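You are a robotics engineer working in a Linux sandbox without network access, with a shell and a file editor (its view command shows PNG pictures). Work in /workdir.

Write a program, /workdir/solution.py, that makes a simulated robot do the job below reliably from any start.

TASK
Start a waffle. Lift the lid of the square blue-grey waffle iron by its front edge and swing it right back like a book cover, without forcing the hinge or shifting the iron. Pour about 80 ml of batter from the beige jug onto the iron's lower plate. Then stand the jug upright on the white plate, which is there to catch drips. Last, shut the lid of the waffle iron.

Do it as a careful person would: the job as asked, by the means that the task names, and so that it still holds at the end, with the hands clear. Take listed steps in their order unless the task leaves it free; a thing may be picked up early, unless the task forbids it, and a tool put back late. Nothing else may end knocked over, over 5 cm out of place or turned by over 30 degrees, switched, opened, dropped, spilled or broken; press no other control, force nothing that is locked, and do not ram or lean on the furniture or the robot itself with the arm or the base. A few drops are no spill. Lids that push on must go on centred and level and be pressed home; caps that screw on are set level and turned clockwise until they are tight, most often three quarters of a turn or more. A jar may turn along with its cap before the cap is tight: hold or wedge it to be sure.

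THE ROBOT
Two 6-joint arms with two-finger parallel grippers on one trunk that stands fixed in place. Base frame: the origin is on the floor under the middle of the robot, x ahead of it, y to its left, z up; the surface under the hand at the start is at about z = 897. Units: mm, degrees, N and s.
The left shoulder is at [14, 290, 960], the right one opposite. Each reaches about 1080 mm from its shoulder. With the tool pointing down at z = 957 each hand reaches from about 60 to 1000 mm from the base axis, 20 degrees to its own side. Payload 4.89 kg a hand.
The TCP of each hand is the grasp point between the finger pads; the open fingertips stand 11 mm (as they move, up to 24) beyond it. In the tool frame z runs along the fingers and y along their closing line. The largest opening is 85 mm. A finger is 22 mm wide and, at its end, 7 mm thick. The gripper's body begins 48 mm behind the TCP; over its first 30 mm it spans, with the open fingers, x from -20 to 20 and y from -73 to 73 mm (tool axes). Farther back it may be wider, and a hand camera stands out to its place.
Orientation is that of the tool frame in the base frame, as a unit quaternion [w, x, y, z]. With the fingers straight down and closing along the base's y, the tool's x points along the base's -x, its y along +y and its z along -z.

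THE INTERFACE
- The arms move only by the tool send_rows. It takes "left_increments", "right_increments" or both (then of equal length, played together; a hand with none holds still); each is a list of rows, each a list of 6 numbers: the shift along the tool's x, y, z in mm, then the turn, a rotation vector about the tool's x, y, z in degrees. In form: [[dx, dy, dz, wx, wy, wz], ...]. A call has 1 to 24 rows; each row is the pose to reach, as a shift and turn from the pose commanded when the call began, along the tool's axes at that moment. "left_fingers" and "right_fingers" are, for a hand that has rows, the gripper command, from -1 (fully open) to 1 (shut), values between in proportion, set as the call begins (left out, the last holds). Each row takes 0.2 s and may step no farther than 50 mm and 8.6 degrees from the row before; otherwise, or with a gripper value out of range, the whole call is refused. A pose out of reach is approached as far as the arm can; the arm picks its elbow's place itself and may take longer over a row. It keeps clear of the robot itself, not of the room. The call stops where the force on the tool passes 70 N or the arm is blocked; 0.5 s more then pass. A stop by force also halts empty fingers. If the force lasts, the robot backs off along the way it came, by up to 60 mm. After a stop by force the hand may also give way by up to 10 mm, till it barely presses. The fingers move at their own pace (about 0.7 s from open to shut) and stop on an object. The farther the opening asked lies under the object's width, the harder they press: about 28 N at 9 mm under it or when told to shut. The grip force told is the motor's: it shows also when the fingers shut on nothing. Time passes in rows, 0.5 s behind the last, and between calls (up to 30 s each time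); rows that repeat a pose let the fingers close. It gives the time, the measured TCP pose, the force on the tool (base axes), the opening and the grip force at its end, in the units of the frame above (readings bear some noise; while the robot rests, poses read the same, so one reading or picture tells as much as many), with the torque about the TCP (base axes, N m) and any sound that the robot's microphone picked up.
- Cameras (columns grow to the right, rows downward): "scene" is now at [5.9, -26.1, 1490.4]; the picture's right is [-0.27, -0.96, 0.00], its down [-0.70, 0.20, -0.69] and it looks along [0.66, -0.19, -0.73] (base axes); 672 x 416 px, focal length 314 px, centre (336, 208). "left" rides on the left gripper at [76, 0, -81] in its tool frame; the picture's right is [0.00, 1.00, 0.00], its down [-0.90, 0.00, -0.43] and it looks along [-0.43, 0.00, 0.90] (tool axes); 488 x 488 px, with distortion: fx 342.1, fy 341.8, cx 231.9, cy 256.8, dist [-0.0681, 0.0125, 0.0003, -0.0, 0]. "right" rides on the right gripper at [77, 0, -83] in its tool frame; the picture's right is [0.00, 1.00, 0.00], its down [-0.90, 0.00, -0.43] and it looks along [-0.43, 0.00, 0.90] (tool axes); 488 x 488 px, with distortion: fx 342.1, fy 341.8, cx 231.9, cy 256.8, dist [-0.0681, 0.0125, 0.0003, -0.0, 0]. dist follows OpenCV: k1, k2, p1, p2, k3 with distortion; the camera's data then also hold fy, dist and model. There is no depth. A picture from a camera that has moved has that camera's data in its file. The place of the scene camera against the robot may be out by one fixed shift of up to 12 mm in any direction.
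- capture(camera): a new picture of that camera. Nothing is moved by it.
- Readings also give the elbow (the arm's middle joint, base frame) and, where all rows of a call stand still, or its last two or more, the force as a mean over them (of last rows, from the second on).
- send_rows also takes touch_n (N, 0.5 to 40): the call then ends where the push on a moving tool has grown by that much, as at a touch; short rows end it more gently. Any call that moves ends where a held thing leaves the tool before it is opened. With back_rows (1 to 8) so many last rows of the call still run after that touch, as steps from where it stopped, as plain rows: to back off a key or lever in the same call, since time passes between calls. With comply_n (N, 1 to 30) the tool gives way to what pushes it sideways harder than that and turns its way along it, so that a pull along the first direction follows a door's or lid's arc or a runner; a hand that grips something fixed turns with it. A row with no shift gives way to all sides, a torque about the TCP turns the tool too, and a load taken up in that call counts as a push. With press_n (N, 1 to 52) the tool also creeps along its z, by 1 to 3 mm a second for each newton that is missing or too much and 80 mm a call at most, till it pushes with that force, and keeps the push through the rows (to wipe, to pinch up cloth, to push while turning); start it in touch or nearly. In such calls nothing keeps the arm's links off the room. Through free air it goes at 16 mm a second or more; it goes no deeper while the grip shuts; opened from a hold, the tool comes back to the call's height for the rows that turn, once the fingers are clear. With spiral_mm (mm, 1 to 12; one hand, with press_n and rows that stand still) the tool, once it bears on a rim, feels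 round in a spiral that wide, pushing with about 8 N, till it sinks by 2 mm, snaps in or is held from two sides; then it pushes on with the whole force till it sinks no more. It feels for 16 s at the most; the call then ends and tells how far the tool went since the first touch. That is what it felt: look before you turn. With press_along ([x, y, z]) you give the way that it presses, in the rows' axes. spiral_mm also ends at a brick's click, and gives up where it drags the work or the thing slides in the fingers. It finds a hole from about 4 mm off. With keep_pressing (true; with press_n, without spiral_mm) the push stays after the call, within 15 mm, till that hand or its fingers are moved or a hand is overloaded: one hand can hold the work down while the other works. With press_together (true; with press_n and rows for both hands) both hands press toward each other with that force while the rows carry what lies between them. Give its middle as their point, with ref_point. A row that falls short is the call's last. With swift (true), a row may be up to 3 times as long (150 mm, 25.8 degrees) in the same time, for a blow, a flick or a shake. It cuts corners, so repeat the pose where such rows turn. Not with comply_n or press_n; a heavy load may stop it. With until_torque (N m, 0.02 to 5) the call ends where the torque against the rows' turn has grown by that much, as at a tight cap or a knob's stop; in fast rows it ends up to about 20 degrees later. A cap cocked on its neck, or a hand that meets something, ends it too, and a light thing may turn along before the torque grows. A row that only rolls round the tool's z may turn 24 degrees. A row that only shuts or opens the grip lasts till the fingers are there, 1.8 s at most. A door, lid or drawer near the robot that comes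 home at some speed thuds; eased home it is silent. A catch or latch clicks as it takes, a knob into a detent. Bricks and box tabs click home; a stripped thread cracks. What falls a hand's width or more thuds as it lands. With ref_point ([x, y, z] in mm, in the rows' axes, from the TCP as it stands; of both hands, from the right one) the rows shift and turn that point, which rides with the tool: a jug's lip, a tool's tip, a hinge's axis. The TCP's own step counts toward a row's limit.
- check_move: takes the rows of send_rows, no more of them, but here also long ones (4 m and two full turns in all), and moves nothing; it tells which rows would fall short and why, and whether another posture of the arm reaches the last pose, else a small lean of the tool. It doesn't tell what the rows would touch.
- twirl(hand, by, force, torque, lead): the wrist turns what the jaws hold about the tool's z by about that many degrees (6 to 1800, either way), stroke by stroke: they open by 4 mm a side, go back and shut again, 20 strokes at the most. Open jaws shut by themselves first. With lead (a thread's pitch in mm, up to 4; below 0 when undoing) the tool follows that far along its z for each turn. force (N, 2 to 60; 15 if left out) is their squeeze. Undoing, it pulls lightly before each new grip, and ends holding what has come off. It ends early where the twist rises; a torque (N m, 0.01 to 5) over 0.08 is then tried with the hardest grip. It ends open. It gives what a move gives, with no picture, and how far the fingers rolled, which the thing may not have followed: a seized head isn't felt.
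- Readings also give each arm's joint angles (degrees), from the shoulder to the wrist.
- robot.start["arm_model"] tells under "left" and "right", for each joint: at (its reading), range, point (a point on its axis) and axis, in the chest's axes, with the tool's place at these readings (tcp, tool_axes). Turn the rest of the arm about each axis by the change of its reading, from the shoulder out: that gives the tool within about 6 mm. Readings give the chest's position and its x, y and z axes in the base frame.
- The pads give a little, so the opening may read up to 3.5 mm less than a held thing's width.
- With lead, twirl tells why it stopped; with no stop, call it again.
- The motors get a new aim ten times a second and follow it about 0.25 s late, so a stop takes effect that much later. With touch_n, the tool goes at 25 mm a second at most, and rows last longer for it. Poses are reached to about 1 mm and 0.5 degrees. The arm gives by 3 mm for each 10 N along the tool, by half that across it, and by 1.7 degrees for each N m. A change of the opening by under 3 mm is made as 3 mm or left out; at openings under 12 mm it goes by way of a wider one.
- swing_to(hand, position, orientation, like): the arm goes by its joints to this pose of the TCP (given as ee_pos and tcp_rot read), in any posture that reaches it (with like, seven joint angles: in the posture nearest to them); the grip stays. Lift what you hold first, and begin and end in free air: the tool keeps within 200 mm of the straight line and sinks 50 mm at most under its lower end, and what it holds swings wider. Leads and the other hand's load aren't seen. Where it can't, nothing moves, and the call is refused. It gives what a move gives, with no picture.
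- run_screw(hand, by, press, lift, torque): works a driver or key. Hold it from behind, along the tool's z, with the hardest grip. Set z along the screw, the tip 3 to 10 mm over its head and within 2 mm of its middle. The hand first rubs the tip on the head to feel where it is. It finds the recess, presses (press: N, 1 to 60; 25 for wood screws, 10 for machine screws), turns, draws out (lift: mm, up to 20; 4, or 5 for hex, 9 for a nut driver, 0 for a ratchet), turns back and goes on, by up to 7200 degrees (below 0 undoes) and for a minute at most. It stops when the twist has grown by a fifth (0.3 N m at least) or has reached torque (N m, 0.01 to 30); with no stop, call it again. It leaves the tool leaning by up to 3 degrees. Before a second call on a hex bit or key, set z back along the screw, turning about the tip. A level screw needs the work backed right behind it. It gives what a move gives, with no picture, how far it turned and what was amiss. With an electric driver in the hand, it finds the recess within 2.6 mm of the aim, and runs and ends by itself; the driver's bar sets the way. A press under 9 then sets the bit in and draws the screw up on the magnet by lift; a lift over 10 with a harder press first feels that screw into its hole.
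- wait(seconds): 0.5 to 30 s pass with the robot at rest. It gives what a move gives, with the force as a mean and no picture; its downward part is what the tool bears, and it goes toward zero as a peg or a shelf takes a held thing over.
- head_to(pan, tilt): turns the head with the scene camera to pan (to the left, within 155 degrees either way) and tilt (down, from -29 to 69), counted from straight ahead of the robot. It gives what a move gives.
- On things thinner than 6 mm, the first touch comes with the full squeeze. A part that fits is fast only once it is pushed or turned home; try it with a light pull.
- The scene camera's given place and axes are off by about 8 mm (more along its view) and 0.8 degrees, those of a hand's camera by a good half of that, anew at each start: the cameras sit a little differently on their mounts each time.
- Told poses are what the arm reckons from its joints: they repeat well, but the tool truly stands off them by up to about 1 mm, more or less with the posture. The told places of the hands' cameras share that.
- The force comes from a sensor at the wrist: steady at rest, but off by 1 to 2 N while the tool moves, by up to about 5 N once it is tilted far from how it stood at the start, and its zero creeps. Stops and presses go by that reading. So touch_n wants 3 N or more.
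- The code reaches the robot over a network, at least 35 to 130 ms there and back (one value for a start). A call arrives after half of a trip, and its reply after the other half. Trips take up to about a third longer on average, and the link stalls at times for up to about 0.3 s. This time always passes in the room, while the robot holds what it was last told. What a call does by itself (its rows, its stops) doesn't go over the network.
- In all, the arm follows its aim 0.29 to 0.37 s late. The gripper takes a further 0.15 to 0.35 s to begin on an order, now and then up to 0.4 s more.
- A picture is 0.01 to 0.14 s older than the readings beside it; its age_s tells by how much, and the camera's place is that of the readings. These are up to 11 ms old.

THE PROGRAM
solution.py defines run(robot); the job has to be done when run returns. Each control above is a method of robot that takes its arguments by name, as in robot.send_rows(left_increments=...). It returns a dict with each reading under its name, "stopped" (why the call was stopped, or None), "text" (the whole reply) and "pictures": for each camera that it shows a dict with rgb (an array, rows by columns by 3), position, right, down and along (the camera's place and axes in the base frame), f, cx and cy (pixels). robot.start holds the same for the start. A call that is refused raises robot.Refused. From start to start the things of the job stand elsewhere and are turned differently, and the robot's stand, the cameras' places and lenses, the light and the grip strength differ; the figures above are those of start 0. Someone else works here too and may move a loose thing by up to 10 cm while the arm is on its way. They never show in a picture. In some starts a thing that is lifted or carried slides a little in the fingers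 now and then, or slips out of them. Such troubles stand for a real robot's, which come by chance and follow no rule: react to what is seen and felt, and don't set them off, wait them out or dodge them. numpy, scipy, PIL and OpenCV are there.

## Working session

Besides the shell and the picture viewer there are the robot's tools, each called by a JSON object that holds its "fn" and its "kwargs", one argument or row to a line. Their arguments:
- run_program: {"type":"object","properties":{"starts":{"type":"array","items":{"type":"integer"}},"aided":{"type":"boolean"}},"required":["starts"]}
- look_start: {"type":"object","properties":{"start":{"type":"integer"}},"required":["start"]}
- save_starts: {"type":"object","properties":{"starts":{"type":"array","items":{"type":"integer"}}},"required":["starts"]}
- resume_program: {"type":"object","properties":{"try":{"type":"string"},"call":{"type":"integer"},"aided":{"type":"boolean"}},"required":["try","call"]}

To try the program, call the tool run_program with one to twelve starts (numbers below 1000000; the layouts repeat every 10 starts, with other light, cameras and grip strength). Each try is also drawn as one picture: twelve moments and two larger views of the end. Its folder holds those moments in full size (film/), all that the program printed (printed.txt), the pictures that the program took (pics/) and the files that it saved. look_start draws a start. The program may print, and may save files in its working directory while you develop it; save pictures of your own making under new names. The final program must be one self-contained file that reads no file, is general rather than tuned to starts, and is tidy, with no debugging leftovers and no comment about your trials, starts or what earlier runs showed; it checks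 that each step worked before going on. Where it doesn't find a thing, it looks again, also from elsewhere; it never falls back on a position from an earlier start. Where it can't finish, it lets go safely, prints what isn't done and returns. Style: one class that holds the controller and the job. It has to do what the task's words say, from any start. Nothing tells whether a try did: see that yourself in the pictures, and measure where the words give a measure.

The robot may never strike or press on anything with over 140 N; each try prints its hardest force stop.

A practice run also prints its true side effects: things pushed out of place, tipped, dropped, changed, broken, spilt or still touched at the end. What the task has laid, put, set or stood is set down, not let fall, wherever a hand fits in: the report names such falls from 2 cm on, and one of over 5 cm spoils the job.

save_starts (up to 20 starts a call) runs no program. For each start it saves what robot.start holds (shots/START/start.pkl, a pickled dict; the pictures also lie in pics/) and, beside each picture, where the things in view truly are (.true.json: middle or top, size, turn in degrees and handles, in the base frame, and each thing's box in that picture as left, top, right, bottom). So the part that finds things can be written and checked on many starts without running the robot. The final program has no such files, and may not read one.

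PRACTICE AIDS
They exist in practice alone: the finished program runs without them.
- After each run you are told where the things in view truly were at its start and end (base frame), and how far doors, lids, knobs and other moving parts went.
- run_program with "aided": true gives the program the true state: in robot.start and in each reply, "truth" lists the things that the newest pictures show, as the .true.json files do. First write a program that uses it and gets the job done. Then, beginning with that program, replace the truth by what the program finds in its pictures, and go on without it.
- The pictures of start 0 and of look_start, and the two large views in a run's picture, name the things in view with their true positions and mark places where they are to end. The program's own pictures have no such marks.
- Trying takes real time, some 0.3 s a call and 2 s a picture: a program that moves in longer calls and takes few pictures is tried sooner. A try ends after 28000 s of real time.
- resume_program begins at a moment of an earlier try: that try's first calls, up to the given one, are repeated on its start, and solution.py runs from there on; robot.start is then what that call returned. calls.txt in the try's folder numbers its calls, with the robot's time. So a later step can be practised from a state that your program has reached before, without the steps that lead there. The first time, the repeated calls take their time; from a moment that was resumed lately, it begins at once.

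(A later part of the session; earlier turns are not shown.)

View /workdir/dev/v.png

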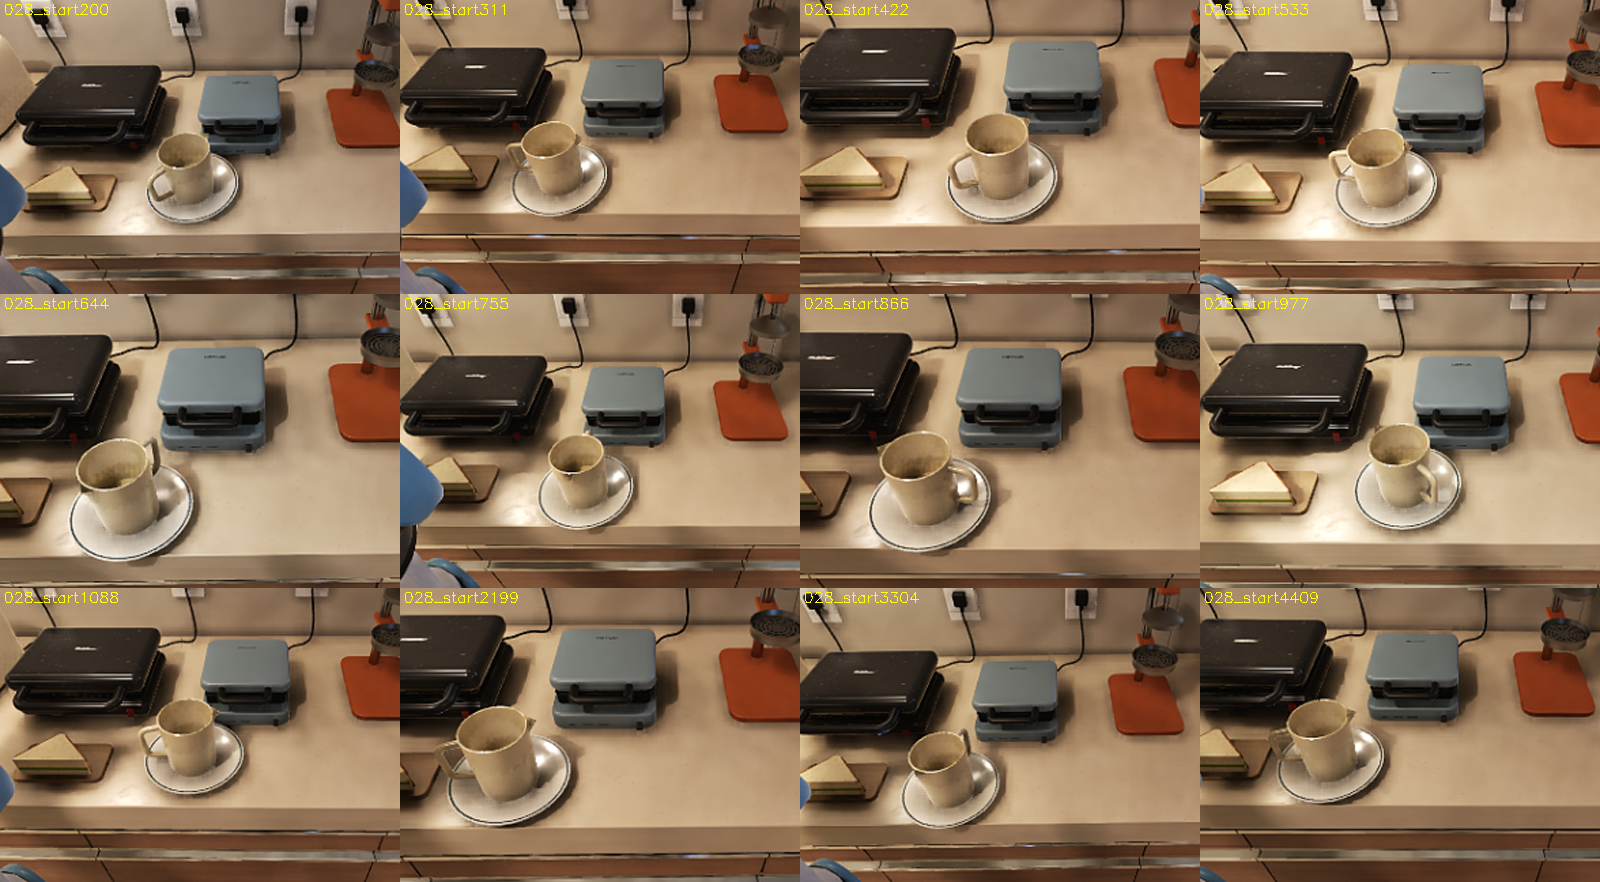

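View /workdir/dev/v1.png

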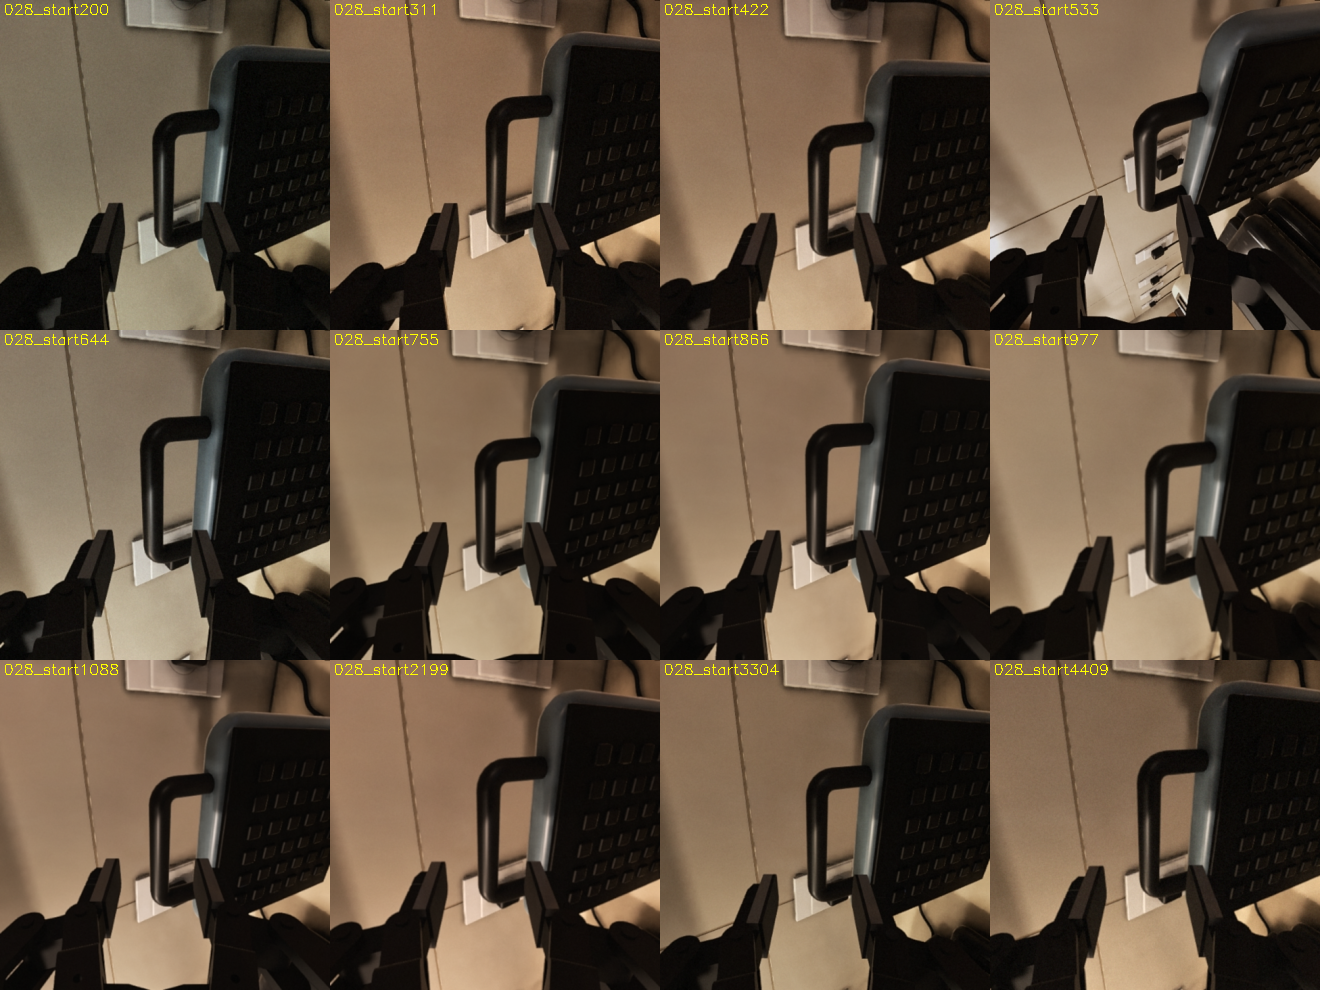

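```bash
cd /workdir && cmp solution.py dev/final_1.py && echo same && ls -d runs/028* && d=$(ls -d runs/028* | head -1) && ls $d $d/film $d/pics | head -100; cat dev/ends.py
```

```text
same
runs/028_start1088
runs/028_start200
runs/028_start2199
runs/028_start311
runs/028_start3304
runs/028_start422
runs/028_start4409
runs/028_start533
runs/028_start644
runs/028_start755
runs/028_start866
runs/028_start977
runs/028_start1088:
calls.txt
film
film.png
pics
printed.txt
solution.py

runs/028_start1088/film:
00_0s.png
01_17s.png
02_45s.png
03_64s.png
04_95s.png
05_120s.png
06_161s.png
07_190s.png
08_239s.png
09_284s.png
10_356s.png
11_398s.png

runs/028_start1088/pics:
000_left.json
000_left.png
000_right.json
000_right.png
000_scene.json
000_scene.png
002_left.json
002_left.png
005_right.json
005_right.png
007_scene.json
007_scene.png
010_left.json
010_left.png
012_left.json
012_left.png
015_left.json
015_left.png
018_left.json
018_left.png
052_left.json
052_left.png
055_left.json
055_left.png
063_left.json
063_left.png
076_right.json
076_right.png
077_left.json
077_left.png
080_right.json
080_right.png
081_left.json
081_left.png
087_right.json
087_right.png
110_right.json
110_right.png
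111_left.json
111_left.png
114_right.json
114_right.png
115_left.json
115_left.png
138_right.json
138_right.png
139_left.json
139_left.png
142_right.json
142_right.png
143_left.json
143_left.png
146_right.json
146_right.png
147_left.json
147_left.png
154_right.json
154_right.png
169_left.json
169_left.png
171_left.json
171_left.png
174_left.json
174_left.png
201_left.json
201_left.png
import sys,glob,json,cv2,numpy as np
A=[];B=[]
for r in sorted(glob.glob(sys.argv[1]),key=lambda r:int(r.split('start')[1])):
    f=sorted(glob.glob(r+'/film/*.png'))[-1]; im=cv2.imread(f); h,w=im.shape[:2]
    im=cv2.resize(im[int(h*.22):int(h*.76),int(w*.2):int(w*.66)],(400,294),interpolation=cv2.INTER_CUBIC)
    cv2.putText(im,r[5:],(3,14),0,.5,(0,255,255),1); A.append(im)
    p=sorted(x for x in glob.glob(r+'/pics/*.png') if 'scene' not in x)
    im=cv2.resize(cv2.imread(p[-2]),(330,330),interpolation=cv2.INTER_AREA)
    cv2.putText(im,r[5:],(3,14),0,.5,(0,255,255),1); B.append(im)
for L,n in ((A,'v'),(B,'v1')):
    while len(L)%4: L.append(0*L[0])
    cv2.imwrite(f'dev/{n}.png',np.vstack([np.hstack(L[i:i+4]) for i in range(0,len(L),4)]))
```

```bash
cd /workdir && cat > dev/pans.py <<'E'
import sys,glob,cv2,numpy as np
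A=[];B=[]
for r in sorted(glob.glob(sys.argv[1]),key=lambda r:int(r.split('start')[1])):
    p=sorted(x for x in glob.glob(r+'/pics/*.png') if 'scene' not in x)
    for L,k in ((A,-3),(B,-4)):
        im=cv2.resize(cv2.imread(p[k]),(330,330),interpolation=cv2.INTER_AREA)
        cv2.putText(im,r[5:],(3,14),0,.5,(0,255,255),1); L.append(im)
for L,n in ((A,'v2'),(B,'v3')):
    cv2.imwrite(f'dev/{n}.png',np.vstack([np.hstack(L[i:i+4]) for i in range(0,len(L),4)]))
E
python dev/pans.py 'runs/028*'; for r in runs/028*; do cmp $r/solution.py solution.py; echo "== $r"; cat $r/printed.txt | tail -6; done
```

```text
== runs/028_start1088
Poured 74 ml.
== runs/028_start200
Poured 81 ml.
== runs/028_start2199
Poured 74 ml.
== runs/028_start311
Poured 81 ml.
== runs/028_start3304
Poured 78 ml.
== runs/028_start422
Poured 82 ml.
== runs/028_start4409
Poured 77 ml.
== runs/028_start533
Poured 76 ml.
== runs/028_start644
The jug slid in the fingers; it is put down and gripped anew.
Poured 76 ml.
== runs/028_start755
Poured 77 ml.
== runs/028_start866
Poured 83 ml.
== runs/028_start977
Poured 78 ml.
```

View /workdir/dev/v3.png

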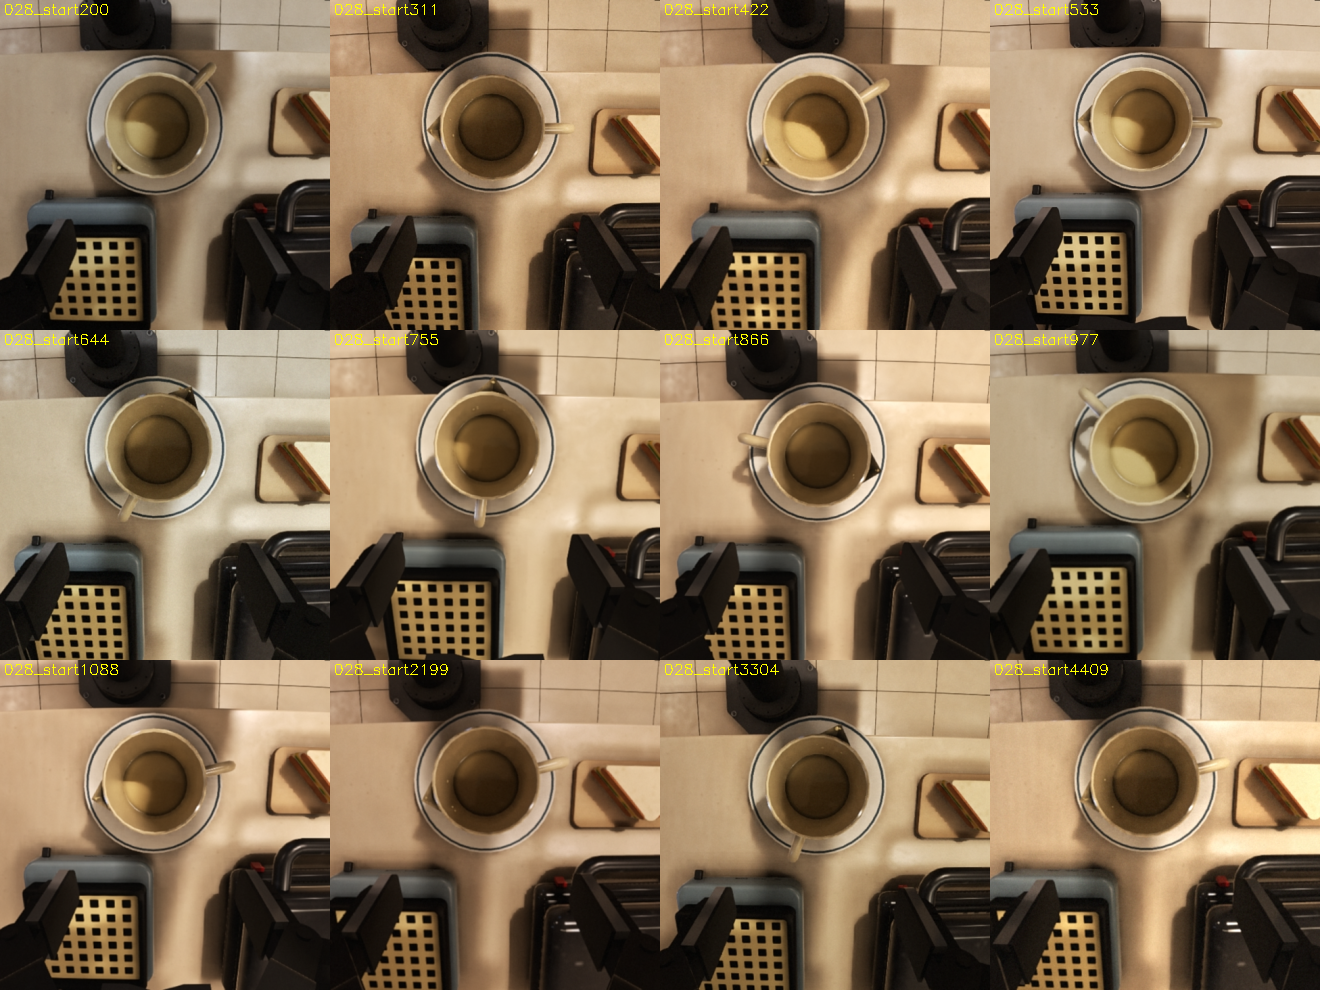

